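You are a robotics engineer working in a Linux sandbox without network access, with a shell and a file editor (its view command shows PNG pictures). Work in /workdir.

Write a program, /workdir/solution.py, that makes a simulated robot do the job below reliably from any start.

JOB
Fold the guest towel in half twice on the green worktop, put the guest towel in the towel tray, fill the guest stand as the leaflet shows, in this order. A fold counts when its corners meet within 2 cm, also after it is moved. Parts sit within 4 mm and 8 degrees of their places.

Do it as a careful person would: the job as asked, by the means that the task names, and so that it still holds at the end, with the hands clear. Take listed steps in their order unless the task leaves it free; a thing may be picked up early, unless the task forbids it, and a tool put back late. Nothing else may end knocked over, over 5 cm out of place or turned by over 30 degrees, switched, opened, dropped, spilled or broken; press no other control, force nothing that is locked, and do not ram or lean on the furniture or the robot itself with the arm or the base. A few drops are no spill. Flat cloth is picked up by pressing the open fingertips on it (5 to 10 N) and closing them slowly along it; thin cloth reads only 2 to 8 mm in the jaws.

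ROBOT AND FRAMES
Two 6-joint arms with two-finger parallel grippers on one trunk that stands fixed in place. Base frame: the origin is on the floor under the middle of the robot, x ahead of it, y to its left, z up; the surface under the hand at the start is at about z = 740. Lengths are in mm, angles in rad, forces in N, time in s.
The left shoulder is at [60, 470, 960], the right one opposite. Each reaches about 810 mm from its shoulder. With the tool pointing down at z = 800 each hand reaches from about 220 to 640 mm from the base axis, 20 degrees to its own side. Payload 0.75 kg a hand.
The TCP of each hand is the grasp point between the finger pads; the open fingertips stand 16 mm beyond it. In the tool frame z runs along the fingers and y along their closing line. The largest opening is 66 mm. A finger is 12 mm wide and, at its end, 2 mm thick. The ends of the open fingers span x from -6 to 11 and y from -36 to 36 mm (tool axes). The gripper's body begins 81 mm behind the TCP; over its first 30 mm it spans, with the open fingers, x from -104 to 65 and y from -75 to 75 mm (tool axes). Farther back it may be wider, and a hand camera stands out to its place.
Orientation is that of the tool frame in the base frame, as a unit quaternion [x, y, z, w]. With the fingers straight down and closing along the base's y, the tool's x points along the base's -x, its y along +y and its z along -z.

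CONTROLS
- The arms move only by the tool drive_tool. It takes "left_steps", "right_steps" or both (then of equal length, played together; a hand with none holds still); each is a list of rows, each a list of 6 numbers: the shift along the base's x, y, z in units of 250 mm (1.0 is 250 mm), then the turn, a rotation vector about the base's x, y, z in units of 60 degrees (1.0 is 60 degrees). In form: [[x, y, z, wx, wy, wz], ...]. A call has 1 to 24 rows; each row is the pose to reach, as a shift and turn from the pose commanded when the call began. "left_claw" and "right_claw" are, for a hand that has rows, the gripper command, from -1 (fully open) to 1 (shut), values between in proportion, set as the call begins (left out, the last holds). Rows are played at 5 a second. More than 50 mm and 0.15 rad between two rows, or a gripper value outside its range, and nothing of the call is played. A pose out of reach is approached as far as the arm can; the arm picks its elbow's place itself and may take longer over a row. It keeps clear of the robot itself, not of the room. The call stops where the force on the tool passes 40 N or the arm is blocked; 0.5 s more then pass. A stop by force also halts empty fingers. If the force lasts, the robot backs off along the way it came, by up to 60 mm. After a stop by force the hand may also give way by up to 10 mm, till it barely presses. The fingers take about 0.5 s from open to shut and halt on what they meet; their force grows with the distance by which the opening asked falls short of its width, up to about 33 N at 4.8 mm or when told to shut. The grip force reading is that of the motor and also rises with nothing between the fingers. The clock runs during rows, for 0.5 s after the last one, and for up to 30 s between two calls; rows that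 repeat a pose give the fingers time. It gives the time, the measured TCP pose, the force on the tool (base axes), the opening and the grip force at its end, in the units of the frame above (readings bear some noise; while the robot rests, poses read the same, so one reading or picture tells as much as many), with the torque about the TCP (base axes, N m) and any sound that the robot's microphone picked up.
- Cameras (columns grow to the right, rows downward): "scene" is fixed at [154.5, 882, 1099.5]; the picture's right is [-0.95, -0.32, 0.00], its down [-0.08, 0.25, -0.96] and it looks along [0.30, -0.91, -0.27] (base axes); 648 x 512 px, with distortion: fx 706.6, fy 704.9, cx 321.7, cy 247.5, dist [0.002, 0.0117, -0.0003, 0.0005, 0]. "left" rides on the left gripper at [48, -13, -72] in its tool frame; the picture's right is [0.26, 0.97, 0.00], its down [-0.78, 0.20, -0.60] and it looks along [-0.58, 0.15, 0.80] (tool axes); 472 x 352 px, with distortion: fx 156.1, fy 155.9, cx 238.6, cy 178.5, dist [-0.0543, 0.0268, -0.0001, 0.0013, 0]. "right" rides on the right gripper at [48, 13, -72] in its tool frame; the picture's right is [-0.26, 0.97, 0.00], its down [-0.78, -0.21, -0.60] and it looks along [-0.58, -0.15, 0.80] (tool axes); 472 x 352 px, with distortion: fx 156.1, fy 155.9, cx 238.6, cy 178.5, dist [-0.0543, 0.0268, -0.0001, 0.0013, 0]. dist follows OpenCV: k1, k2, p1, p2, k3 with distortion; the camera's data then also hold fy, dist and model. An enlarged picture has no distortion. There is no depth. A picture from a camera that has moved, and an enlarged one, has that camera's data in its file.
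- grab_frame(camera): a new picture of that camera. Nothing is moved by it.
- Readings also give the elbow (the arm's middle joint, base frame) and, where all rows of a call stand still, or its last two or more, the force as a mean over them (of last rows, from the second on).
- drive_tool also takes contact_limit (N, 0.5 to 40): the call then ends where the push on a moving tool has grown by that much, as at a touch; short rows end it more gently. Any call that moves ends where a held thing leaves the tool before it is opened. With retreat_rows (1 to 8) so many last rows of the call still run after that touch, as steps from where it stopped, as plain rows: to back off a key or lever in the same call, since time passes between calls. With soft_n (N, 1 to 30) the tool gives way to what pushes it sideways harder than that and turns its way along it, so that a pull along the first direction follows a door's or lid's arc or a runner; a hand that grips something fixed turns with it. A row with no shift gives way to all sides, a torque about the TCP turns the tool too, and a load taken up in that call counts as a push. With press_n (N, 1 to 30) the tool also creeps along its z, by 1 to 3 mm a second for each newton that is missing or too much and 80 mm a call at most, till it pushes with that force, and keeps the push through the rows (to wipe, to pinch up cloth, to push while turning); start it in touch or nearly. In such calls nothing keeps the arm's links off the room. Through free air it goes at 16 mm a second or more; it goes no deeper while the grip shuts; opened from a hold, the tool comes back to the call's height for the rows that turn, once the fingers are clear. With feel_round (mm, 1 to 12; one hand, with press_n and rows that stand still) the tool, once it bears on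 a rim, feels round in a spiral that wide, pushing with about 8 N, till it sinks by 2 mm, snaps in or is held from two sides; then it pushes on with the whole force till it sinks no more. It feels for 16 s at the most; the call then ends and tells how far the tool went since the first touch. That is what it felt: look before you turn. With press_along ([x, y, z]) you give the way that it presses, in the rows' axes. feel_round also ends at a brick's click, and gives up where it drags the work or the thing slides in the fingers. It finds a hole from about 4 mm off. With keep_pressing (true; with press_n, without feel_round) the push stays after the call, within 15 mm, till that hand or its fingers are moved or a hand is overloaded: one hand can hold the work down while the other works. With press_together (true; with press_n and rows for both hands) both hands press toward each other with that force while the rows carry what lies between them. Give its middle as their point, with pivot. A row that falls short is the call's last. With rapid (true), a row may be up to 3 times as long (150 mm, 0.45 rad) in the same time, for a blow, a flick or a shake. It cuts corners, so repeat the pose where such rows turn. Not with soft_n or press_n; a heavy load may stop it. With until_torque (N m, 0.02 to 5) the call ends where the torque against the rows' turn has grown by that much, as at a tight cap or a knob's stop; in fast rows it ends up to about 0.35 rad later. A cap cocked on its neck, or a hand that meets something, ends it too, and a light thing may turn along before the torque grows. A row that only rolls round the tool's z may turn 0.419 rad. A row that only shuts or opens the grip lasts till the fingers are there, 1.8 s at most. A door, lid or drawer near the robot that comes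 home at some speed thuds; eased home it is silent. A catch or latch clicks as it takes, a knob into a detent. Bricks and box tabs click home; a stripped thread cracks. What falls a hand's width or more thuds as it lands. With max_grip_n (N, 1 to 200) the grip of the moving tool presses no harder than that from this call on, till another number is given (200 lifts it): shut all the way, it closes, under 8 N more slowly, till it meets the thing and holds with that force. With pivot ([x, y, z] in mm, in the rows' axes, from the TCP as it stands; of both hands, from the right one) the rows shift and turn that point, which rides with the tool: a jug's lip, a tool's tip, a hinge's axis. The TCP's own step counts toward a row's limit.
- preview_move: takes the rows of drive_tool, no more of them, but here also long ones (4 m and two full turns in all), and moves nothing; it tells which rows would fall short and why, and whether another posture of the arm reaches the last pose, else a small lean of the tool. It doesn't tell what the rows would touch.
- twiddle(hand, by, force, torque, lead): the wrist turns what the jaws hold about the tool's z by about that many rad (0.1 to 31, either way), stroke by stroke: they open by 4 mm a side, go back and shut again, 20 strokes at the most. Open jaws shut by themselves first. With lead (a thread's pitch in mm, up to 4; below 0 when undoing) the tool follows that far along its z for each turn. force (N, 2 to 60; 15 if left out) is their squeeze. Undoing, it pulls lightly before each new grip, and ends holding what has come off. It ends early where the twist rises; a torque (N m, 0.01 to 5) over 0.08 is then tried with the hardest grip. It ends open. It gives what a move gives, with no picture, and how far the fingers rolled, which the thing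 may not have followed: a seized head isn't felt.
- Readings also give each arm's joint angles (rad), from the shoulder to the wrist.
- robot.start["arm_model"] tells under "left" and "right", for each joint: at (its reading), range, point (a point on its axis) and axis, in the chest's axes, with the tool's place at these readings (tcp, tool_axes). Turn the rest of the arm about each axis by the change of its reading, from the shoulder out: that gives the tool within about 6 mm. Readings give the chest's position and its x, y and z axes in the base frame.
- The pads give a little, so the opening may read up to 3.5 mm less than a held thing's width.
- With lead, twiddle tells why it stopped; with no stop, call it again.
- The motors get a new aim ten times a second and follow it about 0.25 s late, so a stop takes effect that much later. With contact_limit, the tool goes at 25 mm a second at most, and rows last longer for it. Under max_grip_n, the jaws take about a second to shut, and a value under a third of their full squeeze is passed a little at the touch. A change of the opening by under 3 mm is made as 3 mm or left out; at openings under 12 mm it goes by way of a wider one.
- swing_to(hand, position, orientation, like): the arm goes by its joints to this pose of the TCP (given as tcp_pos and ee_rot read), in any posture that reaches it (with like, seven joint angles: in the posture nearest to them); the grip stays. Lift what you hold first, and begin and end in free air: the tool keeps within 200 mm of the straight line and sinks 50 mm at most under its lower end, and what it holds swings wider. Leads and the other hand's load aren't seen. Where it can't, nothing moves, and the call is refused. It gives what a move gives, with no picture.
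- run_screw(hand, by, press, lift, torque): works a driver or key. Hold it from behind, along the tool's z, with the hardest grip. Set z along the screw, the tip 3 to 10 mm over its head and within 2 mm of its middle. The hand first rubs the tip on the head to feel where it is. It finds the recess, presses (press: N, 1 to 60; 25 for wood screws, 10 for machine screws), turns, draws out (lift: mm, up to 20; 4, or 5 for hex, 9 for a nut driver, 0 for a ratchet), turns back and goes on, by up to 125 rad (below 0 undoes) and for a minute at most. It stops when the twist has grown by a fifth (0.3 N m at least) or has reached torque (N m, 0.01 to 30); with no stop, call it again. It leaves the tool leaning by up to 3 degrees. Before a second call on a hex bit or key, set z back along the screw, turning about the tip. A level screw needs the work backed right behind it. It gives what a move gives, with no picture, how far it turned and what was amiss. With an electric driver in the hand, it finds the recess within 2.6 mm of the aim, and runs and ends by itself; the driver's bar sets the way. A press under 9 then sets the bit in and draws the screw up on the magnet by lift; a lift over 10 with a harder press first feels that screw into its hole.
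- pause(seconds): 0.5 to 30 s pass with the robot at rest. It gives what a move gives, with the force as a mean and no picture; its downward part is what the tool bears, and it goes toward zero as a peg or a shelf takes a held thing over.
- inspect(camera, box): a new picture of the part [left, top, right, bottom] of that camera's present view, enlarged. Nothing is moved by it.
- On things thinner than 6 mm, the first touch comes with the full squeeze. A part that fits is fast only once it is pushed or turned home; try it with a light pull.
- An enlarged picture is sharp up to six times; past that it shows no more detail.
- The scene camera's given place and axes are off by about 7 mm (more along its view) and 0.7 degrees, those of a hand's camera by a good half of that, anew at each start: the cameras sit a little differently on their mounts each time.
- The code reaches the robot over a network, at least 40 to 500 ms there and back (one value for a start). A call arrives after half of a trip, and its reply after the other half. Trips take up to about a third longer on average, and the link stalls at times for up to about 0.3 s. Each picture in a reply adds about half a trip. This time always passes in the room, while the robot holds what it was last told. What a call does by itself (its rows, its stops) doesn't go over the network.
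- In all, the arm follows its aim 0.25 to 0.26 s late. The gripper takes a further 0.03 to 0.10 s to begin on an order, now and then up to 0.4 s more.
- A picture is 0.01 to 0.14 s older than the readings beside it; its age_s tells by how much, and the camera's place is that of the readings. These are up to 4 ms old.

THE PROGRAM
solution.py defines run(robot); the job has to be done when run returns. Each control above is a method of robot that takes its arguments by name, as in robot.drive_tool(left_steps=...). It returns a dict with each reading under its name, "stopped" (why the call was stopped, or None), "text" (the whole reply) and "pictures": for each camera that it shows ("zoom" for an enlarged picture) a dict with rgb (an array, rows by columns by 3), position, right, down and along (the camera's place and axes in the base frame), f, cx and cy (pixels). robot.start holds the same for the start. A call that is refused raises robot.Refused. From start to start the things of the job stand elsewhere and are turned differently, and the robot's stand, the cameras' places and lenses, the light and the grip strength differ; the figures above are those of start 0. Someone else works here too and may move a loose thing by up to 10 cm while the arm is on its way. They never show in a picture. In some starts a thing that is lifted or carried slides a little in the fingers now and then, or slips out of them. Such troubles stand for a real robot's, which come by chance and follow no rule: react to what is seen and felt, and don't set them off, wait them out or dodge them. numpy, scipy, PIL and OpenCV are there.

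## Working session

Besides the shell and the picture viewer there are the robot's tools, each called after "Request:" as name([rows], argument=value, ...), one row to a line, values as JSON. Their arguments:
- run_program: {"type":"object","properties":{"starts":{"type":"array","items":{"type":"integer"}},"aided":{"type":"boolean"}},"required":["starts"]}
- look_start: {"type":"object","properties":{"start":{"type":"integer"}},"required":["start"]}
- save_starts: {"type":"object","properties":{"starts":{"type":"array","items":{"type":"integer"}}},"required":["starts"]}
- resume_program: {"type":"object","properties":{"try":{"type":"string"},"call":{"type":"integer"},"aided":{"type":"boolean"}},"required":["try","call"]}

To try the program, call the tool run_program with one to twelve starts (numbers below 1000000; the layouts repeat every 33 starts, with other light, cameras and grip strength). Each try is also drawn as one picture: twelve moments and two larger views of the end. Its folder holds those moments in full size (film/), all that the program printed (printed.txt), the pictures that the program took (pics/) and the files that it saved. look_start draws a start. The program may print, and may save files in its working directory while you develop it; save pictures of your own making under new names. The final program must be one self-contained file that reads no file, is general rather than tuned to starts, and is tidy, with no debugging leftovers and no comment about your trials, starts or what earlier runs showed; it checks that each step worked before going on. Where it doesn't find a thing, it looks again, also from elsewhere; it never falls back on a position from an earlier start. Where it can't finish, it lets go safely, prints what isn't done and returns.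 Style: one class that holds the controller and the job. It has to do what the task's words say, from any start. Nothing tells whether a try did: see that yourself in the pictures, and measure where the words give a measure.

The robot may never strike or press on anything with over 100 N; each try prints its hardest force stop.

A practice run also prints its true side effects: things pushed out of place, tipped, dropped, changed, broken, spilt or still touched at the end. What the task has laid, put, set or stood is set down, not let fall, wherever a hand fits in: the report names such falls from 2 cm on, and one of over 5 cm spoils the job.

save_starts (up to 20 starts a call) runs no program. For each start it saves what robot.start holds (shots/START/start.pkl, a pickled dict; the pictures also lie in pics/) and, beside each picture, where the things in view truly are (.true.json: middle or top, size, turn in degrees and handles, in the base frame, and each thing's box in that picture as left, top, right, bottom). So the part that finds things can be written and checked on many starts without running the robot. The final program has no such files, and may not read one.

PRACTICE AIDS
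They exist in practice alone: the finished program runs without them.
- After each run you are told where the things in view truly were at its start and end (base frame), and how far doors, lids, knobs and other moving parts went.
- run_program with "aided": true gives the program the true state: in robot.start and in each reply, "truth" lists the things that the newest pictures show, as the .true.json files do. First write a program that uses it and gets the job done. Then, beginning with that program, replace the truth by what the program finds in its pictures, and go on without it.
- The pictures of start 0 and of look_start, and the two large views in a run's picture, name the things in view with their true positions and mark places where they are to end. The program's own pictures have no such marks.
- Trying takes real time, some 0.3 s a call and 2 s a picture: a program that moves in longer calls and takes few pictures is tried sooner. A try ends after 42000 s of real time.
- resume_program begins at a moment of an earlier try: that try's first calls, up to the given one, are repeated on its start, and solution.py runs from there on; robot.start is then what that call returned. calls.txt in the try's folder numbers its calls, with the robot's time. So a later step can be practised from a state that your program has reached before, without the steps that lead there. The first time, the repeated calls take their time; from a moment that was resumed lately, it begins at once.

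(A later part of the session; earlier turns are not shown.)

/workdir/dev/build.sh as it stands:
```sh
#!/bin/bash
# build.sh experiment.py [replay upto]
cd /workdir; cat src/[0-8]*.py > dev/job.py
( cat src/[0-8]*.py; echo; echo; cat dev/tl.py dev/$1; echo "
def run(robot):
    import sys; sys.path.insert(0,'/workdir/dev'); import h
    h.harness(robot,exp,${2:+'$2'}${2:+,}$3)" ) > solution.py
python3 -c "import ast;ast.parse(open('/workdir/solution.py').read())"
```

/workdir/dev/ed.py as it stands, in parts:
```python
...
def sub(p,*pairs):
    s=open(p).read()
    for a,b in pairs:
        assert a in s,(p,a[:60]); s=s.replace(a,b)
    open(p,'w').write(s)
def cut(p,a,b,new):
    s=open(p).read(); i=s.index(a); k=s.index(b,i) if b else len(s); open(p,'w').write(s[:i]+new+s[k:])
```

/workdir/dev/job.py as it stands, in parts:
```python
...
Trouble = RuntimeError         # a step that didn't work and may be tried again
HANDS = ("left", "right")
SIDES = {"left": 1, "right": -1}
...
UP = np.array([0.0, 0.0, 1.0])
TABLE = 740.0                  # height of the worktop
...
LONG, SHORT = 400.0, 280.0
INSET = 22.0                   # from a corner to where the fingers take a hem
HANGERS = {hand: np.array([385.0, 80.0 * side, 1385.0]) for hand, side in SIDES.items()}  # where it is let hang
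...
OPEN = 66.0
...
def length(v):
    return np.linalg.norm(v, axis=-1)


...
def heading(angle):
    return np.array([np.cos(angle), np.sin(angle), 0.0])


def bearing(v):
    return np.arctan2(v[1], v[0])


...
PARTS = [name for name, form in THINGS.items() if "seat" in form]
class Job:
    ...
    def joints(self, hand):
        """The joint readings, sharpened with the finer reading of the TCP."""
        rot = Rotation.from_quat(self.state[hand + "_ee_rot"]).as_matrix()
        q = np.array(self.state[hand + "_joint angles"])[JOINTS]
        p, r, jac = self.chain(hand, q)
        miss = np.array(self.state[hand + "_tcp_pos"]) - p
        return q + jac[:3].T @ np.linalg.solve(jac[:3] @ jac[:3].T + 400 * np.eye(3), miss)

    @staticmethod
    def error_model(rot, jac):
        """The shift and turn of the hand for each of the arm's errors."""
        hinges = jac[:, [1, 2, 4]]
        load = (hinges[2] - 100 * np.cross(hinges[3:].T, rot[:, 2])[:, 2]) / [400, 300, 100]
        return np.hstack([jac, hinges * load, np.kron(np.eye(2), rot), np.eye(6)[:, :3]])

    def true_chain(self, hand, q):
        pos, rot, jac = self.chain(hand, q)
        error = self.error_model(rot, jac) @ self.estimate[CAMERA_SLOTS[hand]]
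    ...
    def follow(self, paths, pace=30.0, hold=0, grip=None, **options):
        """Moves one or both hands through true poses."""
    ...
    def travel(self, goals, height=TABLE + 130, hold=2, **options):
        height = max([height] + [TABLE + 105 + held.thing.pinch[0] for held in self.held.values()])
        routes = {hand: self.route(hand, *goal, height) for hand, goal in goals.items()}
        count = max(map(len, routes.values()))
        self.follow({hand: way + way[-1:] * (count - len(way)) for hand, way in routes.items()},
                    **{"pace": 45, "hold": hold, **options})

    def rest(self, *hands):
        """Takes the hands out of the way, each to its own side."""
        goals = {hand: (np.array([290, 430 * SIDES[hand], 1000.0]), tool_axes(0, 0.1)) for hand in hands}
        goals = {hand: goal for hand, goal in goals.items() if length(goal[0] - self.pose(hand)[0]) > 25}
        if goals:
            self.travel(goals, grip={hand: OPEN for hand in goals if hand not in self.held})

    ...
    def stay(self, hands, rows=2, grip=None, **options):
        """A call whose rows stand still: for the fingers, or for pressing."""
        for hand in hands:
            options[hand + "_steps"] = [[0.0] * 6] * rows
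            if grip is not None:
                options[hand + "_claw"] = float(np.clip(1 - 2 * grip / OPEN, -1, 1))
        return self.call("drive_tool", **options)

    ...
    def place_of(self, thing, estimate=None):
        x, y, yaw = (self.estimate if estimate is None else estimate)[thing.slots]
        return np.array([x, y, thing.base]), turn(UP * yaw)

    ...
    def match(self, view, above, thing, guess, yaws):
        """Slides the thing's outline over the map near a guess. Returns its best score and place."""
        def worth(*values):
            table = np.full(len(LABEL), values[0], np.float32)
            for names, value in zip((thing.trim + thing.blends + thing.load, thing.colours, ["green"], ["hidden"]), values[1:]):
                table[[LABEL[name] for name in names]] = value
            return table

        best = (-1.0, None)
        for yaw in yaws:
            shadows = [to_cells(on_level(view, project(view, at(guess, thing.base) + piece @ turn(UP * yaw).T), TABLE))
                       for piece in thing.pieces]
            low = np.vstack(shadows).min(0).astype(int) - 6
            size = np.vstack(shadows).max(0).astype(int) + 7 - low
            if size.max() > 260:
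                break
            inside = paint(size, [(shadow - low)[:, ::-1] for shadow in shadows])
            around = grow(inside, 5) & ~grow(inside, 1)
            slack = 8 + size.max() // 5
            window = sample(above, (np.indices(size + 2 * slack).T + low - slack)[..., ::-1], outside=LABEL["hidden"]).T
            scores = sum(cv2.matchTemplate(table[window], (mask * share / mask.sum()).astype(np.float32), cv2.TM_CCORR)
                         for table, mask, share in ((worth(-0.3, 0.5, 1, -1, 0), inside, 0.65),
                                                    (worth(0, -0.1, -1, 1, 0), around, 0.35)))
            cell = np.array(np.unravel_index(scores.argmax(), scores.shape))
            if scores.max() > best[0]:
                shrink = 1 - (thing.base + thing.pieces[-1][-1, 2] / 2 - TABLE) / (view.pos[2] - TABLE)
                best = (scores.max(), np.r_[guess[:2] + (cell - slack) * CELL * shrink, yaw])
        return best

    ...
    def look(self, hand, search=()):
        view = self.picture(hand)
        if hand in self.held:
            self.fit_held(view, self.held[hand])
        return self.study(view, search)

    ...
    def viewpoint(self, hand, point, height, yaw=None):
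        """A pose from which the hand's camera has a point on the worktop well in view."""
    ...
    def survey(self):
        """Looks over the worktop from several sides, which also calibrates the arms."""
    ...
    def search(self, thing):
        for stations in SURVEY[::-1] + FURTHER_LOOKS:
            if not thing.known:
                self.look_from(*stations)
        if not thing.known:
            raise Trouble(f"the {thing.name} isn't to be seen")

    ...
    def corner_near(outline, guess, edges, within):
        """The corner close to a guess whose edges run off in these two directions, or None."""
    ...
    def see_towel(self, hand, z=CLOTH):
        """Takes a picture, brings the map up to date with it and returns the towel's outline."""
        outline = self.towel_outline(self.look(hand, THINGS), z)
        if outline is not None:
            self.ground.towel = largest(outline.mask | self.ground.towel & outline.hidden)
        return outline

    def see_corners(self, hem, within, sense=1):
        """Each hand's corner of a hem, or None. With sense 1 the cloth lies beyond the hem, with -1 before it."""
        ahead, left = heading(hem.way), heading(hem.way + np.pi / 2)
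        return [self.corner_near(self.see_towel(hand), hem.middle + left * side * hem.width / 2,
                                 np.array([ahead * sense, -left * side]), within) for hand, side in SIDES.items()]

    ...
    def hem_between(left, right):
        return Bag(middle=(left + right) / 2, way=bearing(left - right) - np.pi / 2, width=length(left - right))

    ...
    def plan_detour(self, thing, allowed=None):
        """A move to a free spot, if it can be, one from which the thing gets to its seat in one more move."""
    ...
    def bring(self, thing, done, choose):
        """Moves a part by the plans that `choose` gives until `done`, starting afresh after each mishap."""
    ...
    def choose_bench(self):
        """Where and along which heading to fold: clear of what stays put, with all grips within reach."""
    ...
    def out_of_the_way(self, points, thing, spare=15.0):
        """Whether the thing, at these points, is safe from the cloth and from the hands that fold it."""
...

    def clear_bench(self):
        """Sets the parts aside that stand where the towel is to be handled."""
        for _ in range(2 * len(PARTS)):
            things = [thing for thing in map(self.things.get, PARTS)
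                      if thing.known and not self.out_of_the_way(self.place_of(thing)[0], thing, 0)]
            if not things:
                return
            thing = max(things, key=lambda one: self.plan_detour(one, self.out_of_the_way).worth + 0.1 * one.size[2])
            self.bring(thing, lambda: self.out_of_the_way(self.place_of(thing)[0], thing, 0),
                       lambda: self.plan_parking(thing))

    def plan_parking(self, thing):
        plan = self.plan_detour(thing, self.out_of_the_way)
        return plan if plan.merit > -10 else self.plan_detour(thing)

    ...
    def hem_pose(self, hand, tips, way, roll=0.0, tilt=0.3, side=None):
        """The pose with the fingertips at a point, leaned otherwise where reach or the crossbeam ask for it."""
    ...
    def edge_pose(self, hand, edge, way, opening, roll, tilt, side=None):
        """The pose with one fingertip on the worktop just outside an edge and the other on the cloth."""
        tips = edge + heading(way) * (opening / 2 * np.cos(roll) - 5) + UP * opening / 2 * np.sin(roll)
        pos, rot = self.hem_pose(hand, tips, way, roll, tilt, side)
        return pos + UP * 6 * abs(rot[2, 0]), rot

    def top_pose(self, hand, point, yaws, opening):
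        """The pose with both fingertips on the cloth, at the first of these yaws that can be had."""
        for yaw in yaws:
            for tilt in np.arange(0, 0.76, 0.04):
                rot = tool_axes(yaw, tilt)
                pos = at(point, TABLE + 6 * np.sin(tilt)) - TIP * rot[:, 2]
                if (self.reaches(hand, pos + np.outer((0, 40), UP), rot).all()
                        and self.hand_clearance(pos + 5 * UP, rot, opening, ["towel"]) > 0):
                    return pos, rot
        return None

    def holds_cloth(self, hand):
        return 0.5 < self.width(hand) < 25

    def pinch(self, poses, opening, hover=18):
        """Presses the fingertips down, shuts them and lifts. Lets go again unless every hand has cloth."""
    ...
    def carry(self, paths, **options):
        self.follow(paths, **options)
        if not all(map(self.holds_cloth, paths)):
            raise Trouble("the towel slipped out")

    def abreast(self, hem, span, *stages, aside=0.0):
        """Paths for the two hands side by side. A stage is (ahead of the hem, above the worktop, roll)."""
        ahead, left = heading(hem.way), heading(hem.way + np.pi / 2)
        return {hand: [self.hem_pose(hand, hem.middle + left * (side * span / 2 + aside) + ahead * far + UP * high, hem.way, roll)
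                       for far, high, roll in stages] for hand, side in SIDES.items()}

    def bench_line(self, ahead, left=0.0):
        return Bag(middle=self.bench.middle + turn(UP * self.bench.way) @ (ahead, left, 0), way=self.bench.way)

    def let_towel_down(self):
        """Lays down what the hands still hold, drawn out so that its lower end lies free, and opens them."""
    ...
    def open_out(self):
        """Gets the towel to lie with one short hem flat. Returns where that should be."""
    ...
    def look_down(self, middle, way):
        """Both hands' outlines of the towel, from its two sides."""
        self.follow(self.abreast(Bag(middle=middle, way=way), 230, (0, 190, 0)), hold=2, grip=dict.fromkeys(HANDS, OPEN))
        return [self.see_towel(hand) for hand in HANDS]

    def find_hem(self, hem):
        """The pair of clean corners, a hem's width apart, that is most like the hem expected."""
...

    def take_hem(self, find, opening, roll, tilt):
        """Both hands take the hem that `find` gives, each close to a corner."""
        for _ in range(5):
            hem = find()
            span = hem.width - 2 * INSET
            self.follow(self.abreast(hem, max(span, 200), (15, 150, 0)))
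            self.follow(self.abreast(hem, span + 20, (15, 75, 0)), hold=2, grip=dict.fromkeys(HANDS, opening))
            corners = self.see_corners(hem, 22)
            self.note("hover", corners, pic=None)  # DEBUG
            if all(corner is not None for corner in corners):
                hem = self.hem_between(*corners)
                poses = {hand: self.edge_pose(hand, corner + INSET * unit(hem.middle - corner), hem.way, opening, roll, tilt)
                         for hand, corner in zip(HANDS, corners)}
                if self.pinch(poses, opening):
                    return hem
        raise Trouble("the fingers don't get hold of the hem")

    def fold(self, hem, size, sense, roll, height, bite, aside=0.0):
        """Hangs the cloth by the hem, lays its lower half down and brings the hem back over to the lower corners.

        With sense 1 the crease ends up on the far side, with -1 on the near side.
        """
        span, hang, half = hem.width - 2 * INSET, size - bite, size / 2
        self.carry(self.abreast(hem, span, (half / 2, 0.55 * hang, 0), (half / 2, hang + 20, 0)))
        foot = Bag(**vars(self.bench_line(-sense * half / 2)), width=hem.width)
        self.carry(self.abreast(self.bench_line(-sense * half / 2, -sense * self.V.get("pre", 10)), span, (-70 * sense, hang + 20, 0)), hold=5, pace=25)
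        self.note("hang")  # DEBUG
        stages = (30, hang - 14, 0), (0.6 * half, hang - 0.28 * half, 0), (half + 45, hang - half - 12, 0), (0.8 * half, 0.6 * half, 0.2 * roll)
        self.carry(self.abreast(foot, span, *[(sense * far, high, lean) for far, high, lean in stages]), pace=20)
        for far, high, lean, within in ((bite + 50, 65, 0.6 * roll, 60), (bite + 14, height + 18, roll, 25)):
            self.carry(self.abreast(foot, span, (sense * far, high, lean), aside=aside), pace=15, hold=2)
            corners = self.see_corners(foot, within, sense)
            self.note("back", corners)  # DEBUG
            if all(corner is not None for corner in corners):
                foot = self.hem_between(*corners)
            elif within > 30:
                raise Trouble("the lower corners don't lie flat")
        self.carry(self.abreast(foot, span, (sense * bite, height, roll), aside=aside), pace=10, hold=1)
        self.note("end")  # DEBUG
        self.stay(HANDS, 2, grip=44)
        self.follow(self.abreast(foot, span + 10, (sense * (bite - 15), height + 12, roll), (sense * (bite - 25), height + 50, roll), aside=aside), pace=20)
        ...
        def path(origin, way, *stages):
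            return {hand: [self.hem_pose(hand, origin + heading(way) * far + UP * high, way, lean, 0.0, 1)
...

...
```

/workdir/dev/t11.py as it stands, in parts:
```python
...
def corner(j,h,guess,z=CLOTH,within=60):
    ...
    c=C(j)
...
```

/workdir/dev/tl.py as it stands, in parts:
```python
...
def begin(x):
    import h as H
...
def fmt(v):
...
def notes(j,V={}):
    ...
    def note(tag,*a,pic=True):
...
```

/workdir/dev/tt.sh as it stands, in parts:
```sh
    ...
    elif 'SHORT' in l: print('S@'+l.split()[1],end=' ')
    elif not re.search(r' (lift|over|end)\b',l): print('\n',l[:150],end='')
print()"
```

```bash
cd /workdir/dev; cat > /tmp/e.py <<'EOF'
import sys; sys.path.insert(0,'/workdir/dev')
from ed import *
cut('40_cloth_vision.py','    def see_corners','    @staticmethod\n    def hem_between','''    def see_hem(self, hem, within, sense=1):
        """A hem found again, each corner by its hand, or None. With sense 1 the cloth lies beyond it, with -1 before it."""
        ahead, left = heading(hem.way), heading(hem.way + np.pi / 2)
        corners = [self.corner_near(self.see_towel(hand), hem.middle + left * side * hem.width / 2,
                                    np.array([ahead * sense, -left * side]), within) for hand, side in SIDES.items()]
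        self.note("back" if self.holds_cloth("left") else "hover", corners, pic=self.holds_cloth("left"))  # DEBUG
        if any(corner is None for corner in corners) or abs(length(corners[0] - corners[1]) - hem.width) > 16:
            return None
        return self.hem_between(*corners)

''')
cut('60_towel.py','    def take_hem',None,'''    def take_hem(self, find, opening, roll, tilt):
        """Both hands take the hem that `find` gives, each close to a corner."""
        for _ in range(5):
            hem = find()
            span = hem.width - 2 * INSET
            self.follow(self.abreast(hem, max(span, 200), (15, 150, 0)))
            self.follow(self.abreast(hem, span + 20, (15, 75, 0)), hold=2, grip=dict.fromkeys(HANDS, opening))
            hem = self.see_hem(hem, 22)
            if hem is not None:
                to_left = heading(hem.way + np.pi / 2) * (hem.width / 2 - INSET)
                if self.pinch({hand: self.edge_pose(hand, hem.middle + side * to_left, hem.way, opening, roll, tilt)
                               for hand, side in SIDES.items()}, opening):
                    return hem
        raise Trouble("the fingers don't get hold of the hem")

    def fold(self, hem, size, sense, roll, height, bite, aside=0.0):
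        """Hangs the cloth by the hem, lays its lower half down and brings the hem back over to the lower corners.

        With sense 1 the crease ends up on the far side, with -1 on the near side.
        """
        def lead(*stages, aside=0.0, **options):
            self.carry(self.abreast(foot, span, *[(sense * far, high, lean) for far, high, lean in stages], aside=aside), **options)

        span, hang, half = hem.width - 2 * INSET, size - bite, size / 2
        foot = Bag(**vars(self.bench_line(-sense * half / 2)), width=hem.width)
        self.carry(self.abreast(hem, span, (half / 2, 0.55 * hang, 0), (half / 2, hang + 20, 0)))
        lead((-70, hang + 20, 0), aside=-10 * sense, hold=5, pace=25)
        self.note("hang")  # DEBUG
        lead((30, hang - 14, 0), (0.6 * half, hang - 0.28 * half, 0), (half + 45, hang - half - 12, 0),
             (0.8 * half, 0.6 * half, 0.2 * roll), pace=20)
        for attempt in range(3):
            lead((bite + 55 + 20 * attempt, 65 + 10 * attempt, 0.6 * roll), pace=15, hold=2)
            found = self.see_hem(foot, 60, sense)
            if found is not None:
                break
            foot.middle = foot.middle + 20 * sense * heading(foot.way)
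        else:
            raise Trouble("the lower corners don't lie flat")
        foot = found
        lead((bite + 14, height + 18, roll), aside=aside, pace=15, hold=2)
        foot = self.see_hem(foot, 25, sense) or foot
        lead((bite, height, roll), aside=aside, pace=10, hold=1)
        self.note("end")  # DEBUG
        self.stay(HANDS, 2, grip=44)
        self.follow(self.abreast(foot, span + 10, (sense * (bite - 15), height + 12, roll),
                                 (sense * (bite - 25), height + 50, roll), aside=aside), pace=20)
        return Bag(middle=foot.middle + heading(foot.way) * sense * half / 2, way=foot.way)

    @staticmethod
    def check_fold(sheet, size, slack):
        """A folded towel has its proper size and fills its rectangle only if its corners meet."""
        if (np.abs(sheet.size - size) > slack).any() or sheet.fill < 0.86:
            raise Trouble("the towel's corners don't meet")

    def measure_fold(self, sheet, size, slack):
        """Brings up to date where the folded towel lies, and checks the fold."""
        for _ in range(2):
            before = sheet.middle
            vars(sheet).update(vars(self.sheet(self.look_down(sheet.middle, sheet.way), sheet.way)))
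            if length(sheet.middle - before) < 35:
                break
        self.note("sheet", sheet)  # DEBUG
        self.check_fold(sheet, size, slack)

    def fold_twice(self, hem):
        """The first fold is laid a little aside, since the second shifts the inner layer against the outer one."""
        def left_edge():
            self.measure_fold(sheet, HALVED, (10, 22))
            way = sheet.way - np.pi / 2
            return Bag(middle=sheet.middle - heading(way) * sheet.size[1] / 2, way=way, width=sheet.size[0])

        sheet = self.fold(self.take_hem(lambda: self.find_hem(hem), 36, 0.1, 0.35), LONG, 1, 0.5, 18, 22, -12)
        return self.fold(self.take_hem(left_edge, 46, 0.15, 0.4), SHORT, -1, -0.2, 26, 38)

    # ------------------------------------------------------------------ the tray

    def take_pack(self, pack):
        """The right hand lifts the folded towel by the end where its corners meet."""
        for _ in range(4):
            self.measure_fold(pack, QUARTERED, (10, 10))
            way = pack.way + np.pi / 2
            edge = pack.middle - heading(way) * pack.size[1] / 2
            self.rest("left")
            self.follow(self.single_file(edge, way, (20, 110, 0)), hold=2)
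            seen = self.sheet([self.see_towel("right", TABLE + 12)], pack.way)
            self.note("close", pic=None)  # DEBUG
            if length(seen.middle - pack.middle) < 15 and self.pinch({"right": self.edge_pose("right", edge, way, 50, 0.25, 0.0, 1)}, 50, 28):
                return self.carry(self.single_file(edge, way, (30, 50, 0.25), (80, 120, 0), (120, 225, 0)), pace=20, hold=2)
        raise Trouble("the fingers don't get hold of the folded towel")

    def single_file(self, origin, way, *stages):
        """A path for the right hand alone. A stage is (ahead of the origin, above it, roll)."""
        return {"right": [self.hem_pose("right", origin + heading(way) * far + UP * high, way, roll, 0.0, 1)
                          for far, high, roll in stages]}

    def inside_tray(self, points):
        """How far these points are inside the tray's walls."""
        pos, rot = self.place_of(self.things["tray"])
        return (TRAY_INSIDE - np.abs((points[..., :2] - pos[:2]) @ rot[:2, :2])).min(-1)

    def stow(self, pack):
        """Draws the folded towel into the tray, and looks whether it lies inside and is still folded."""
        tray = self.things["tray"]
        self.take_pack(pack)
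        self.note("lift")  # DEBUG
        for _ in range(3):
            middle, rot = self.place_of(tray)
            way = bearing(rot[:, 1] * np.sign(rot[0, 1]))
            end = middle + heading(way) * (LONG / 4 + 12) + 4 * UP
            self.carry(self.single_file(end, way, (15, 225, 0)), pace=25, hold=4)
            self.look("right", ["tray"])
            self.note("over", self.place_of(tray)[0] - middle)  # DEBUG
            if length(self.place_of(tray)[0] - middle) < 8:
                break
        self.carry(self.single_file(end, way, (15, 178, 0), (-50, 148, 0.25), (-136, 60, 0.25), (-175, 22, 0.25)), pace=15, hold=2)
        self.stay(["right"], 2, grip=50)
        self.follow(self.single_file(end, way, (-183, 47, 0.25), (-190, 85, 0.25)), pace=20)
        self.travel({"right": self.viewpoint("right", middle, 240)}, grip={"right": OPEN})
        outline = self.see_towel("right", TABLE + 20)
        self.note("stowed", self.sheet([outline], way), self.inside_tray(outline.points).min())  # DEBUG
        self.check_fold(self.sheet([outline], way - np.pi / 2), QUARTERED, (12, 14))
        if self.inside_tray(outline.points).min() < -2:
            raise Trouble("the towel lies on the tray's rim")
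''')
sub('60_towel.py',
('''        for yaw in yaws:
            for tilt in np.arange(0, 0.76''','''        skip = ["towel"] + ["tray"] * int(self.inside_tray(point) > 45)
        for yaw in yaws:
            for tilt in np.arange(0, 0.76'''),
('opening, ["towel"]) > 0','opening, skip) > 0'))
cut('60_towel.py','    def clear_bench','    def plan_parking','''    def clear_bench(self):
        """Sets the parts aside that stand where the towel is to be handled, as far as there is room for them."""
        for _ in range(2 * len(PARTS)):
            worth = {thing.name: self.plan_detour(thing, self.out_of_the_way).worth + 0.1 * thing.size[2]
                     for thing in map(self.things.get, PARTS)
                     if thing.known and not self.out_of_the_way(self.place_of(thing)[0], thing, 0)}
            if max(worth.values(), default=-np.inf) == -np.inf:
                worth and print("LEFT STANDING", list(worth))  # DEBUG
                return
            thing = self.things[max(worth, key=worth.get)]
            self.bring(thing, lambda: self.out_of_the_way(self.place_of(thing)[0], thing, 0),
                       lambda: self.plan_parking(thing))

''')
sub('00_head.py',('INSET = 22.0 ','''HALVED, QUARTERED = (201.0, 303.0), (149.0, 201.0)  # its outline from above, folded once and twice
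TRAY_INSIDE = (101.0, 131.0)   # half the tray's inner size
INSET = 22.0 '''))
open('70_job.py','w').write('''
    # ------------------------------------------------------------------ the job

    def do_towel(self):
        """Folds the towel and lays it in the tray. Whatever goes wrong, it is opened out and folded anew."""
        self.search(self.things["tray"])
        self.bench = self.choose_bench()
        for _ in range(TOWEL_TRIES):
            self.clear_bench()
            print("CYCLE {}", fmt(self.bench))  # DEBUG
            try:
                return self.stow(self.fold_twice(self.open_out()))
            except Trouble as trouble:
                print("TROUBLE", len(self.robot.log), trouble)  # DEBUG
                self.let_towel_down()
                self.note("down")  # DEBUG
                self.survey()
        raise Trouble("the towel doesn't get folded and into the tray")
''')
sub('00_head.py',('INSET = 22.0 ','TOWEL_TRIES = 5\nINSET = 22.0 '))
EOF
python3 /tmp/e.py; cat > w3.py <<'EOF'
def exp(x):
    j=begin(x); notes(j); j.do_towel(); j.rest(*HANDS)
EOF
./build.sh w3.py; sed -i 's/(lift|over|end)/(lift|over|end|close)/' tt.sh; python3 -m pyflakes job.py 2>&1 | head
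```

```text
python3.13: No module named pyflakes
```

Request:
run_program(starts=[0,1,2,3,4,5,6,7,8,10,12,18], aided=true)

```text
start 0: the program ran to its end; ended at 483 s after 292 calls; force stops 0; side effects: none; picture: runs/037_start0/film.png
truly, at the start (base frame, mm): guest towel middle [406.0, -287.0, 763.0], its own corners [[317.0, -277.0, 743.0], [398.0, -348.0, 743.0], [534.0, -352.0, 743.0], [334.0, -262.0, 794.0]], 23% lying open; green worktop top [523.0, -185.0, 740.0], turned -95.0 degrees; towel tray top [449.0, -515.0, 744.0], turned -78.0 degrees; cotton pot middle [439.0, 362.0, 761.0], turned 60.0 degrees; guest tumbler middle [310.0, 209.0, 776.0], turned -147.0 degrees; wrapped guest soap middle [461.0, 6.0, 754.0], turned -21.0 degrees; blue miniature middle [390.0, 217.0, 777.0], turned 98.0 degrees; yellow miniature middle [547.0, 297.0, 777.0], turned 77.0 degrees; red miniature middle [405.0, -116.0, 777.0], turned 121.0 degrees; purple miniature middle [345.0, -40.0, 777.0], turned -80.0 degrees; pot lid middle [336.0, 31.0, 747.0], turned -104.0 degrees; tumbler cover middle [291.0, -111.0, 747.0], turned -107.0 degrees; guest stand middle [492.0, 164.0, 751.0], turned -95.0 degrees; leaflet middle [707.0, 96.0, 873.0], turned -103.0 degrees
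truly, at the end (base frame, mm): guest towel middle [441.0, -513.0, 756.0], its own corners [[366.0, -595.0, 771.0], [359.0, -593.0, 747.0], [365.0, -601.0, 753.0], [374.0, -608.0, 757.0]], 27% lying open; green worktop top [523.0, -185.0, 740.0], turned -95.0 degrees; towel tray top [449.0, -515.0, 744.0], turned -78.0 degrees; cotton pot middle [439.0, 362.0, 761.0], turned 60.0 degrees; guest tumbler middle [310.0, 209.0, 776.0], turned -147.0 degrees; wrapped guest soap middle [278.0, 298.0, 754.0], turned -95.0 degrees; blue miniature middle [390.0, 217.0, 777.0], turned 98.0 degrees; yellow miniature middle [547.0, 297.0, 777.0], turned 77.0 degrees; red miniature middle [265.0, 124.0, 777.0], turned 169.0 degrees; purple miniature middle [231.0, 183.0, 777.0], turned -159.0 degrees; pot lid middle [376.0, 296.0, 747.0], turned -75.0 degrees; tumbler cover middle [247.0, 8.0, 747.0], turned -28.0 degrees; towel tray middle [449.0, -515.0, 752.0], turned -78.0 degrees; guest stand middle [492.0, 164.0, 751.0], turned -95.0 degrees

start 1: the program ran to its end; ended at 478 s after 309 calls; force stops 0; side effects: none; picture: runs/037_start1/film.png
truly, at the start (base frame, mm): guest towel middle [458.0, -266.0, 763.0], its own corners [[376.0, -271.0, 743.0], [463.0, -329.0, 743.0], [599.0, -313.0, 743.0], [380.0, -273.0, 797.0]], 24% lying open; green worktop top [602.0, -197.0, 740.0], turned -90.0 degrees; towel tray top [534.0, -540.0, 744.0], turned -91.0 degrees; cotton pot middle [291.0, 298.0, 761.0], turned -70.0 degrees; guest tumbler middle [308.0, -33.0, 776.0], turned -122.0 degrees; wrapped guest soap middle [560.0, -25.0, 754.0], turned -31.0 degrees; blue miniature middle [360.0, 141.0, 777.0], turned -57.0 degrees; yellow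 miniature middle [426.0, 76.0, 777.0], turned -1.0 degrees; red miniature middle [284.0, 108.0, 777.0], turned 172.0 degrees; purple miniature middle [480.0, 13.0, 777.0], turned 89.0 degrees; pot lid middle [418.0, 236.0, 747.0], turned -158.0 degrees; tumbler cover middle [405.0, -82.0, 747.0], turned -1.0 degrees; guest stand middle [541.0, 148.0, 751.0], turned -90.0 degrees; towel tray middle [534.0, -540.0, 752.0], turned -91.0 degrees
truly, at the end (base frame, mm): guest towel middle [529.0, -534.0, 756.0], its own corners [[446.0, -605.0, 769.0], [435.0, -601.0, 748.0], [437.0, -607.0, 754.0], [446.0, -611.0, 759.0]], 27% lying open; green worktop top [602.0, -197.0, 740.0], turned -90.0 degrees; towel tray top [534.0, -540.0, 744.0], turned -91.0 degrees; cotton pot middle [291.0, 298.0, 761.0], turned -70.0 degrees; wrapped guest soap middle [626.0, 315.0, 754.0], turned -89.0 degrees; blue miniature middle [387.0, 317.0, 777.0], turned -34.0 degrees; yellow miniature middle [337.0, 365.0, 777.0], turned -9.0 degrees; red miniature middle [306.0, 220.0, 777.0], turned 173.0 degrees; purple miniature middle [546.0, 316.0, 777.0], turned 72.0 degrees; pot lid middle [418.0, 236.0, 747.0], turned -158.0 degrees; towel tray middle [534.0, -540.0, 752.0], turned -91.0 degrees

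start 2: the program ran to its end; ended at 511 s after 365 calls; force stops 0; side effects: none; picture: runs/037_start2/film.png
truly, at the start (base frame, mm): guest towel middle [461.0, -57.0, 763.0], its own corners [[373.0, -38.0, 743.0], [450.0, -124.0, 743.0], [573.0, -151.0, 743.0], [384.0, -25.0, 770.0]], 24% lying open; green worktop top [620.0, -25.0, 740.0], turned -95.0 degrees; cotton pot middle [507.0, 516.0, 761.0], turned -97.0 degrees; guest tumbler middle [439.0, 387.0, 776.0], turned 172.0 degrees; wrapped guest soap middle [489.0, 176.0, 754.0], turned -27.0 degrees; blue miniature middle [361.0, 386.0, 777.0], turned -118.0 degrees; yellow miniature middle [453.0, 458.0, 777.0], turned 13.0 degrees; red miniature middle [432.0, 164.0, 777.0], turned 4.0 degrees; purple miniature middle [371.0, 38.0, 777.0], turned -26.0 degrees; pot lid middle [351.0, 284.0, 747.0], turned 122.0 degrees; tumbler cover middle [325.0, 139.0, 747.0], turned -111.0 degrees; guest stand middle [586.0, 324.0, 751.0], turned -95.0 degrees
truly, at the end (base frame, mm): guest towel middle [539.0, -429.0, 756.0], its own corners [[462.0, -504.0, 747.0], [476.0, -529.0, 764.0], [479.0, -531.0, 752.0], [486.0, -527.0, 747.0]], 27% lying open; green worktop top [620.0, -25.0, 740.0], turned -95.0 degrees; towel tray top [550.0, -430.0, 744.0], turned -68.0 degrees; cotton pot middle [507.0, 516.0, 761.0], turned -97.0 degrees; guest tumbler middle [439.0, 387.0, 776.0], turned 172.0 degrees; wrapped guest soap middle [642.0, 492.0, 754.0], turned 85.0 degrees; blue miniature middle [361.0, 386.0, 777.0], turned -118.0 degrees; yellow miniature middle [453.0, 458.0, 777.0], turned 13.0 degrees; red miniature middle [430.0, 300.0, 777.0], turned 31.0 degrees; purple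 miniature middle [397.0, 220.0, 777.0], turned -9.0 degrees; pot lid middle [351.0, 284.0, 747.0], turned 122.0 degrees; tumbler cover middle [318.0, 186.0, 747.0], turned -85.0 degrees; towel tray middle [550.0, -430.0, 752.0], turned -68.0 degrees; guest stand middle [586.0, 324.0, 751.0], turned -95.0 degrees

start 3: the program ran to its end; ended at 593 s after 337 calls; force stops 0; side effects: none; picture: runs/037_start3/film.png
truly, at the start (base frame, mm): guest towel middle [350.0, -191.0, 764.0], its own corners [[278.0, -198.0, 743.0], [363.0, -255.0, 743.0], [498.0, -218.0, 743.0], [274.0, -187.0, 797.0]], 23% lying open; green worktop top [558.0, -110.0, 740.0], turned -88.0 degrees; cotton pot middle [273.0, 176.0, 761.0], turned 0.0 degrees; guest tumbler middle [331.0, 344.0, 776.0], turned -80.0 degrees; wrapped guest soap middle [564.0, -67.0, 754.0], turned -83.0 degrees; blue miniature middle [498.0, 38.0, 777.0], turned -5.0 degrees; yellow miniature middle [381.0, 426.0, 777.0], turned -95.0 degrees; red miniature middle [387.0, 219.0, 777.0], turned 82.0 degrees; purple miniature middle [293.0, 43.0, 777.0], turned 64.0 degrees; pot lid middle [272.0, -59.0, 747.0], turned 155.0 degrees; tumbler cover middle [476.0, -47.0, 747.0], turned -95.0 degrees; guest stand middle [485.0, 232.0, 751.0], turned -88.0 degrees
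truly, at the end (base frame, mm): guest towel middle [473.0, -487.0, 756.0], its own corners [[409.0, -583.0, 747.0], [406.0, -570.0, 768.0], [413.0, -582.0, 761.0], [416.0, -596.0, 747.0]], 27% lying open; green worktop top [558.0, -110.0, 740.0], turned -88.0 degrees; towel tray top [482.0, -489.0, 744.0], turned -69.0 degrees; cotton pot middle [273.0, 176.0, 761.0], turned 0.0 degrees; guest tumbler middle [331.0, 344.0, 776.0], turned -80.0 degrees; wrapped guest soap middle [605.0, -629.0, 754.0], turned -88.0 degrees; blue miniature middle [605.0, 266.0, 777.0], turned 19.0 degrees; yellow miniature middle [381.0, 426.0, 777.0], turned -95.0 degrees; red miniature middle [387.0, 219.0, 777.0], turned 82.0 degrees; purple miniature middle [237.0, 110.0, 777.0], turned 117.0 degrees; pot lid middle [284.0, 267.0, 747.0], turned -122.0 degrees; tumbler cover middle [590.0, 394.0, 747.0], turned -74.0 degrees; towel tray middle [482.0, -489.0, 752.0], turned -69.0 degrees; guest stand middle [485.0, 232.0, 751.0], turned -88.0 degrees

start 4: the program ran to its end; ended at 699 s after 497 calls; force stops 0; side effects: none; picture: runs/037_start4/film.png
truly, at the start (base frame, mm): guest towel middle [474.0, -171.0, 764.0], its own corners [[396.0, -208.0, 743.0], [502.0, -227.0, 743.0], [617.0, -169.0, 743.0], [404.0, -200.0, 793.0]], 23% lying open; green worktop top [607.0, -73.0, 740.0], turned -90.0 degrees; towel tray top [499.0, -496.0, 744.0], turned -59.0 degrees; cotton pot middle [292.0, 43.0, 761.0], turned 37.0 degrees; guest tumbler middle [488.0, 435.0, 776.0], turned 45.0 degrees; wrapped guest soap middle [406.0, 27.0, 754.0], turned -135.0 degrees; blue miniature middle [322.0, 257.0, 777.0], turned -44.0 degrees; yellow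 miniature middle [310.0, 111.0, 777.0], turned 1.0 degrees; red miniature middle [548.0, 43.0, 777.0], turned 83.0 degrees; purple miniature middle [450.0, 335.0, 777.0], turned 93.0 degrees; pot lid middle [419.0, 261.0, 747.0], turned -15.0 degrees; tumbler cover middle [404.0, 144.0, 747.0], turned 151.0 degrees; guest stand middle [545.0, 272.0, 751.0], turned -90.0 degrees; towel tray middle [499.0, -496.0, 752.0], turned -59.0 degrees
truly, at the end (base frame, mm): guest towel middle [493.0, -495.0, 756.0], its own corners [[436.0, -596.0, 747.0], [450.0, -600.0, 769.0], [458.0, -601.0, 758.0], [456.0, -604.0, 750.0]], 27% lying open; green worktop top [607.0, -73.0, 740.0], turned -90.0 degrees; towel tray top [499.0, -496.0, 744.0], turned -59.0 degrees; cotton pot middle [278.0, 329.0, 761.0], turned 67.0 degrees; guest tumbler middle [488.0, 435.0, 776.0], turned 45.0 degrees; wrapped guest soap middle [374.0, 394.0, 754.0], turned -90.0 degrees; blue miniature middle [322.0, 257.0, 777.0], turned -44.0 degrees; yellow miniature middle [358.0, 314.0, 777.0], turned 17.0 degrees; red miniature middle [278.0, 169.0, 777.0], turned 105.0 degrees; purple miniature middle [450.0, 335.0, 777.0], turned 93.0 degrees; pot lid middle [373.0, 243.0, 747.0], turned -16.0 degrees; tumbler cover middle [581.0, 459.0, 747.0], turned 89.0 degrees; towel tray middle [499.0, -496.0, 752.0], turned -59.0 degrees; guest stand middle [545.0, 272.0, 751.0], turned -90.0 degrees

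start 5: the program ran to its end; ended at 715 s after 489 calls; force stops 0; side effects: none; picture: runs/037_start5/film.png
truly, at the start (base frame, mm): guest towel middle [458.0, -178.0, 764.0], its own corners [[368.0, -191.0, 743.0], [467.0, -240.0, 743.0], [602.0, -215.0, 743.0], [380.0, -167.0, 794.0]], 23% lying open; green worktop top [555.0, -94.0, 740.0], turned -84.0 degrees; towel tray top [523.0, -459.0, 744.0], turned -55.0 degrees; cotton pot middle [398.0, 41.0, 761.0], turned 109.0 degrees; guest tumbler middle [277.0, 421.0, 776.0], turned 98.0 degrees; wrapped guest soap middle [533.0, -17.0, 754.0], turned -92.0 degrees; blue miniature middle [342.0, -67.0, 777.0], turned -170.0 degrees; yellow miniature middle [371.0, 402.0, 777.0], turned -159.0 degrees; red miniature middle [515.0, 85.0, 777.0], turned 106.0 degrees; purple miniature middle [319.0, 307.0, 777.0], turned 33.0 degrees; pot lid middle [273.0, 217.0, 747.0], turned -136.0 degrees; tumbler cover middle [245.0, -91.0, 747.0], turned 31.0 degrees; guest stand middle [458.0, 242.0, 751.0], turned -84.0 degrees; leaflet middle [696.0, 179.0, 873.0], turned -85.0 degrees
truly, at the end (base frame, mm): guest towel middle [515.0, -461.0, 756.0], its own corners [[454.0, -550.0, 747.0], [475.0, -567.0, 767.0], [480.0, -571.0, 753.0], [469.0, -569.0, 747.0]], 27% lying open; green worktop top [555.0, -94.0, 740.0], turned -84.0 degrees; towel tray top [523.0, -459.0, 744.0], turned -55.0 degrees; cotton pot middle [236.0, 300.0, 761.0], turned 73.0 degrees; guest tumbler middle [277.0, 421.0, 776.0], turned 98.0 degrees; wrapped guest soap middle [516.0, -57.0, 754.0], turned -59.0 degrees; blue miniature middle [253.0, 139.0, 777.0], turned 147.0 degrees; yellow miniature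 middle [371.0, 402.0, 777.0], turned -159.0 degrees; red miniature middle [543.0, 397.0, 777.0], turned 138.0 degrees; purple miniature middle [319.0, 307.0, 777.0], turned 33.0 degrees; pot lid middle [273.0, 217.0, 747.0], turned -136.0 degrees; tumbler cover middle [271.0, 63.0, 747.0], turned -22.0 degrees; towel tray middle [523.0, -459.0, 752.0], turned -55.0 degrees; guest stand middle [458.0, 242.0, 751.0], turned -84.0 degrees

start 6: the program ran to its end; ended at 883 s after 631 calls; force stops 0; side effects: none; picture: runs/037_start6/film.png
truly, at the start (base frame, mm): guest towel middle [386.0, -187.0, 763.0], its own corners [[305.0, -191.0, 743.0], [393.0, -249.0, 743.0], [506.0, -259.0, 743.0], [315.0, -165.0, 785.0]], 24% lying open; green worktop top [534.0, -122.0, 740.0], turned -95.0 degrees; towel tray top [383.0, -409.0, 744.0], turned -82.0 degrees; cotton pot middle [502.0, 40.0, 761.0], turned -68.0 degrees; guest tumbler middle [389.0, 309.0, 776.0], turned -85.0 degrees; wrapped guest soap middle [476.0, -42.0, 754.0], turned 59.0 degrees; blue miniature middle [307.0, 241.0, 777.0], turned -141.0 degrees; yellow miniature middle [428.0, 447.0, 777.0], turned -37.0 degrees; red miniature middle [589.0, 52.0, 777.0], turned 141.0 degrees; purple miniature middle [383.0, 382.0, 777.0], turned -175.0 degrees; pot lid middle [350.0, 21.0, 747.0], turned -163.0 degrees; tumbler cover middle [297.0, 144.0, 747.0], turned 98.0 degrees; guest stand middle [506.0, 227.0, 751.0], turned -95.0 degrees
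truly, at the end (base frame, mm): guest towel middle [380.0, -397.0, 756.0], its own corners [[304.0, -484.0, 751.0], [316.0, -489.0, 756.0], [311.0, -481.0, 768.0], [293.0, -472.0, 747.0]], 27% lying open; green worktop top [534.0, -122.0, 740.0], turned -95.0 degrees; towel tray top [383.0, -409.0, 744.0], turned -82.0 degrees; cotton pot middle [261.0, 304.0, 761.0], turned -116.0 degrees; guest tumbler middle [389.0, 309.0, 776.0], turned -85.0 degrees; wrapped guest soap middle [614.0, 448.0, 754.0], turned 85.0 degrees; blue miniature middle [307.0, 241.0, 777.0], turned -141.0 degrees; yellow miniature middle [428.0, 447.0, 777.0], turned -37.0 degrees; red miniature middle [615.0, 367.0, 777.0], turned 169.0 degrees; purple miniature middle [383.0, 382.0, 777.0], turned -175.0 degrees; pot lid middle [502.0, 399.0, 747.0], turned -59.0 degrees; tumbler cover middle [297.0, 144.0, 747.0], turned 98.0 degrees; towel tray middle [383.0, -409.0, 752.0], turned -82.0 degrees; guest stand middle [506.0, 227.0, 751.0], turned -95.0 degrees

start 7: the program ran to its end; ended at 1530 s after 921 calls; force stops 0; side effects: none; picture: runs/037_start7/film.png
truly, at the start (base frame, mm): guest towel middle [533.0, -177.0, 765.0], its own corners [[442.0, -166.0, 743.0], [518.0, -240.0, 743.0], [657.0, -255.0, 743.0], [459.0, -150.0, 796.0]], 23% lying open; towel tray top [421.0, -571.0, 744.0], turned -116.0 degrees; cotton pot middle [499.0, 203.0, 761.0], turned -177.0 degrees; guest tumbler middle [390.0, 152.0, 776.0], turned 24.0 degrees; wrapped guest soap middle [563.0, -65.0, 754.0], turned -69.0 degrees; blue miniature middle [556.0, -5.0, 777.0], turned 51.0 degrees; yellow miniature middle [560.0, 393.0, 777.0], turned -89.0 degrees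; red miniature middle [367.0, -85.0, 777.0], turned -34.0 degrees; purple miniature middle [490.0, 86.0, 777.0], turned 91.0 degrees; pot lid middle [392.0, 340.0, 747.0], turned -6.0 degrees; tumbler cover middle [452.0, -21.0, 747.0], turned 133.0 degrees; guest stand middle [610.0, 187.0, 751.0], turned -94.0 degrees
truly, at the end (base frame, mm): guest towel middle [592.0, -61.0, 765.0], its own corners [[559.0, -126.0, 743.0], [593.0, 17.0, 743.0], [623.0, 28.0, 743.0], [572.0, -160.0, 743.0]], 26% lying open; green worktop top [644.0, -161.0, 740.0], turned -94.0 degrees; towel tray top [421.0, -571.0, 744.0], turned -116.0 degrees; cotton pot middle [499.0, 203.0, 761.0], turned -177.0 degrees; guest tumbler middle [420.0, 255.0, 776.0], turned 37.0 degrees; blue miniature middle [483.0, 350.0, 777.0], turned 45.0 degrees; yellow miniature middle [560.0, 393.0, 777.0], turned -89.0 degrees; red miniature middle [357.0, 204.0, 777.0], turned -14.0 degrees; purple miniature middle [500.0, 284.0, 777.0], turned 76.0 degrees; pot lid middle [392.0, 340.0, 747.0], turned -6.0 degrees; tumbler cover middle [515.0, 463.0, 747.0], turned 172.0 degrees; guest stand middle [610.0, 187.0, 751.0], turned -94.0 degrees

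start 8: the program ran to its end; ended at 228 s after 201 calls; force stops 0; side effects: gs lid is still touched; picture: runs/037_start8/film.png
truly, at the start (base frame, mm): guest towel middle [443.0, -131.0, 764.0], its own corners [[339.0, -139.0, 743.0], [441.0, -192.0, 743.0], [568.0, -202.0, 743.0], [374.0, -122.0, 797.0]], 22% lying open; green worktop top [598.0, -60.0, 740.0], turned -87.0 degrees; towel tray top [579.0, -452.0, 744.0], turned -87.0 degrees; cotton pot middle [396.0, 297.0, 761.0], turned 131.0 degrees; guest tumbler middle [388.0, 490.0, 776.0], turned -28.0 degrees; wrapped guest soap middle [467.0, 122.0, 754.0], turned 132.0 degrees; blue miniature middle [520.0, 450.0, 777.0], turned -23.0 degrees; yellow miniature middle [305.0, 82.0, 777.0], turned 78.0 degrees; red miniature middle [559.0, 45.0, 777.0], turned -119.0 degrees; purple miniature middle [277.0, 353.0, 777.0], turned -3.0 degrees; pot lid middle [334.0, 4.0, 747.0], turned -116.0 degrees; tumbler cover middle [431.0, 27.0, 747.0], turned -162.0 degrees; guest stand middle [518.0, 281.0, 751.0], turned -87.0 degrees
truly, at the end (base frame, mm): guest towel middle [443.0, -131.0, 764.0], its own corners [[339.0, -139.0, 743.0], [441.0, -192.0, 743.0], [568.0, -202.0, 743.0], [374.0, -122.0, 797.0]], 22% lying open; green worktop top [598.0, -60.0, 740.0], turned -87.0 degrees; towel tray top [579.0, -452.0, 744.0], turned -87.0 degrees; cotton pot middle [396.0, 297.0, 761.0], turned 131.0 degrees; guest tumbler middle [388.0, 490.0, 776.0], turned -28.0 degrees; wrapped guest soap middle [467.0, 122.0, 754.0], turned 132.0 degrees; blue miniature middle [520.0, 450.0, 777.0], turned -23.0 degrees; yellow miniature middle [389.0, 220.0, 777.0], turned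 98.0 degrees; red miniature middle [325.0, 268.0, 777.0], turned -70.0 degrees; purple miniature middle [277.0, 353.0, 777.0], turned -3.0 degrees; pot lid middle [262.0, 75.0, 852.0], turned -94.0 degrees; tumbler cover middle [431.0, 27.0, 747.0], turned -162.0 degrees; guest stand middle [518.0, 281.0, 751.0], turned -87.0 degrees

start 10: the program ran to its end; ended at 514 s after 353 calls; force stops 0; side effects: none; picture: runs/037_start10/film.png
truly, at the start (base frame, mm): guest towel middle [476.0, -231.0, 763.0], its own corners [[387.0, -217.0, 743.0], [466.0, -293.0, 743.0], [593.0, -313.0, 743.0], [403.0, -239.0, 799.0]], 23% lying open; green worktop top [648.0, -191.0, 740.0], turned -94.0 degrees; towel tray top [558.0, -526.0, 744.0], turned -120.0 degrees; cotton pot middle [376.0, 237.0, 761.0], turned 20.0 degrees; guest tumbler middle [479.0, 166.0, 776.0], turned -140.0 degrees; wrapped guest soap middle [558.0, -121.0, 754.0], turned 82.0 degrees; blue miniature middle [358.0, 120.0, 777.0], turned -158.0 degrees; yellow miniature middle [570.0, -18.0, 777.0], turned 8.0 degrees; red miniature middle [411.0, 66.0, 777.0], turned 4.0 degrees; purple miniature middle [358.0, 66.0, 777.0], turned 132.0 degrees; pot lid middle [624.0, 338.0, 747.0], turned 63.0 degrees; tumbler cover middle [450.0, -87.0, 747.0], turned -161.0 degrees; guest stand middle [613.0, 158.0, 751.0], turned -94.0 degrees
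truly, at the end (base frame, mm): guest towel middle [554.0, -519.0, 757.0], its own corners [[444.0, -515.0, 747.0], [441.0, -533.0, 769.0], [438.0, -539.0, 756.0], [441.0, -536.0, 747.0]], 27% lying open; green worktop top [648.0, -191.0, 740.0], turned -94.0 degrees; towel tray top [558.0, -526.0, 744.0], turned -120.0 degrees; cotton pot middle [376.0, 237.0, 761.0], turned 20.0 degrees; guest tumbler middle [452.0, 287.0, 776.0], turned -129.0 degrees; wrapped guest soap middle [379.0, -435.0, 754.0], turned 85.0 degrees; blue miniature middle [389.0, 332.0, 777.0], turned -104.0 degrees; yellow miniature middle [521.0, 333.0, 777.0], turned -52.0 degrees; red miniature middle [502.0, 222.0, 777.0], turned -34.0 degrees; purple miniature middle [437.0, 380.0, 777.0], turned 137.0 degrees; pot lid middle [624.0, 338.0, 747.0], turned 63.0 degrees; tumbler cover middle [371.0, 444.0, 747.0], turned -168.0 degrees; towel tray middle [558.0, -526.0, 752.0], turned -120.0 degrees

start 12: the program ran to its end; ended at 934 s after 669 calls; force stops 0; side effects: none; picture: runs/037_start12/film.png
truly, at the start (base frame, mm): guest towel middle [522.0, -143.0, 764.0], its own corners [[445.0, -191.0, 743.0], [547.0, -199.0, 743.0], [674.0, -144.0, 743.0], [441.0, -168.0, 782.0]], 23% lying open; green worktop top [618.0, -61.0, 740.0], turned -86.0 degrees; towel tray top [570.0, -503.0, 744.0], turned -91.0 degrees; cotton pot middle [407.0, 178.0, 761.0], turned 84.0 degrees; guest tumbler middle [348.0, 439.0, 776.0], turned 110.0 degrees; wrapped guest soap middle [516.0, -10.0, 754.0], turned -125.0 degrees; blue miniature middle [521.0, 139.0, 777.0], turned -39.0 degrees; yellow miniature middle [358.0, 352.0, 777.0], turned -67.0 degrees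; red miniature middle [517.0, 62.0, 777.0], turned -172.0 degrees; purple miniature middle [313.0, 272.0, 777.0], turned -44.0 degrees; pot lid middle [357.0, 53.0, 747.0], turned 145.0 degrees; tumbler cover middle [399.0, 272.0, 747.0], turned 10.0 degrees; guest stand middle [534.0, 279.0, 751.0], turned -86.0 degrees
truly, at the end (base frame, mm): guest towel middle [564.0, -501.0, 757.0], its own corners [[460.0, -524.0, 755.0], [468.0, -556.0, 763.0], [470.0, -573.0, 753.0], [466.0, -567.0, 747.0]], 27% lying open; green worktop top [618.0, -61.0, 740.0], turned -86.0 degrees; towel tray top [570.0, -503.0, 744.0], turned -91.0 degrees; cotton pot middle [580.0, 448.0, 761.0], turned 133.0 degrees; guest tumbler middle [348.0, 439.0, 776.0], turned 110.0 degrees; wrapped guest soap middle [642.0, 514.0, 754.0], turned -86.0 degrees; blue miniature middle [293.0, 207.0, 777.0], turned 6.0 degrees; yellow miniature middle [358.0, 352.0, 777.0], turned -67.0 degrees; red miniature middle [292.0, 367.0, 777.0], turned -85.0 degrees; purple miniature middle [313.0, 272.0, 777.0], turned -44.0 degrees; tumbler cover middle [399.0, 272.0, 747.0], turned 10.0 degrees; towel tray middle [570.0, -503.0, 752.0], turned -91.0 degrees; guest stand middle [534.0, 279.0, 751.0], turned -86.0 degrees

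start 18: the program ran to its end; ended at 1096 s after 672 calls; force stops 0; side effects: none; picture: runs/037_start18/film.png
truly, at the start (base frame, mm): guest towel middle [505.0, -383.0, 763.0], its own corners [[414.0, -363.0, 743.0], [517.0, -442.0, 762.0], [642.0, -469.0, 756.0], [414.0, -387.0, 763.0]], 25% lying open; green worktop top [597.0, -287.0, 740.0], turned -91.0 degrees; towel tray top [435.0, -548.0, 744.0], turned -91.0 degrees; cotton pot middle [407.0, -106.0, 761.0], turned -113.0 degrees; guest tumbler middle [384.0, 33.0, 776.0], turned -74.0 degrees; wrapped guest soap middle [584.0, -112.0, 754.0], turned 93.0 degrees; blue miniature middle [523.0, 246.0, 777.0], turned 123.0 degrees; yellow miniature middle [285.0, 278.0, 777.0], turned -123.0 degrees; red miniature middle [332.0, -107.0, 777.0], turned -37.0 degrees; purple miniature middle [395.0, -38.0, 777.0], turned 57.0 degrees; pot lid middle [592.0, -274.0, 747.0], turned 130.0 degrees; tumbler cover middle [329.0, -253.0, 747.0], turned -75.0 degrees; guest stand middle [540.0, 59.0, 751.0], turned -91.0 degrees; towel tray middle [435.0, -548.0, 752.0], turned -91.0 degrees
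truly, at the end (base frame, mm): guest towel middle [432.0, -543.0, 756.0], its own corners [[335.0, -600.0, 747.0], [337.0, -598.0, 768.0], [338.0, -612.0, 760.0], [337.0, -616.0, 748.0]], 26% lying open; green worktop top [597.0, -287.0, 740.0], turned -91.0 degrees; towel tray top [435.0, -548.0, 744.0], turned -91.0 degrees; cotton pot middle [376.0, 303.0, 761.0], turned -140.0 degrees; guest tumbler middle [343.0, 219.0, 776.0], turned -62.0 degrees; wrapped guest soap middle [426.0, -723.0, 754.0], turned 89.0 degrees; blue miniature middle [523.0, 246.0, 777.0], turned 123.0 degrees; yellow miniature middle [285.0, 278.0, 777.0], turned -123.0 degrees; red miniature middle [423.0, 241.0, 777.0], turned -61.0 degrees; purple miniature middle [278.0, 173.0, 777.0], turned 61.0 degrees; pot lid middle [649.0, -512.0, 747.0], turned -151.0 degrees; tumbler cover middle [313.0, -371.0, 747.0], turned 176.0 degrees; towel tray middle [435.0, -548.0, 752.0], turned -91.0 degrees
```

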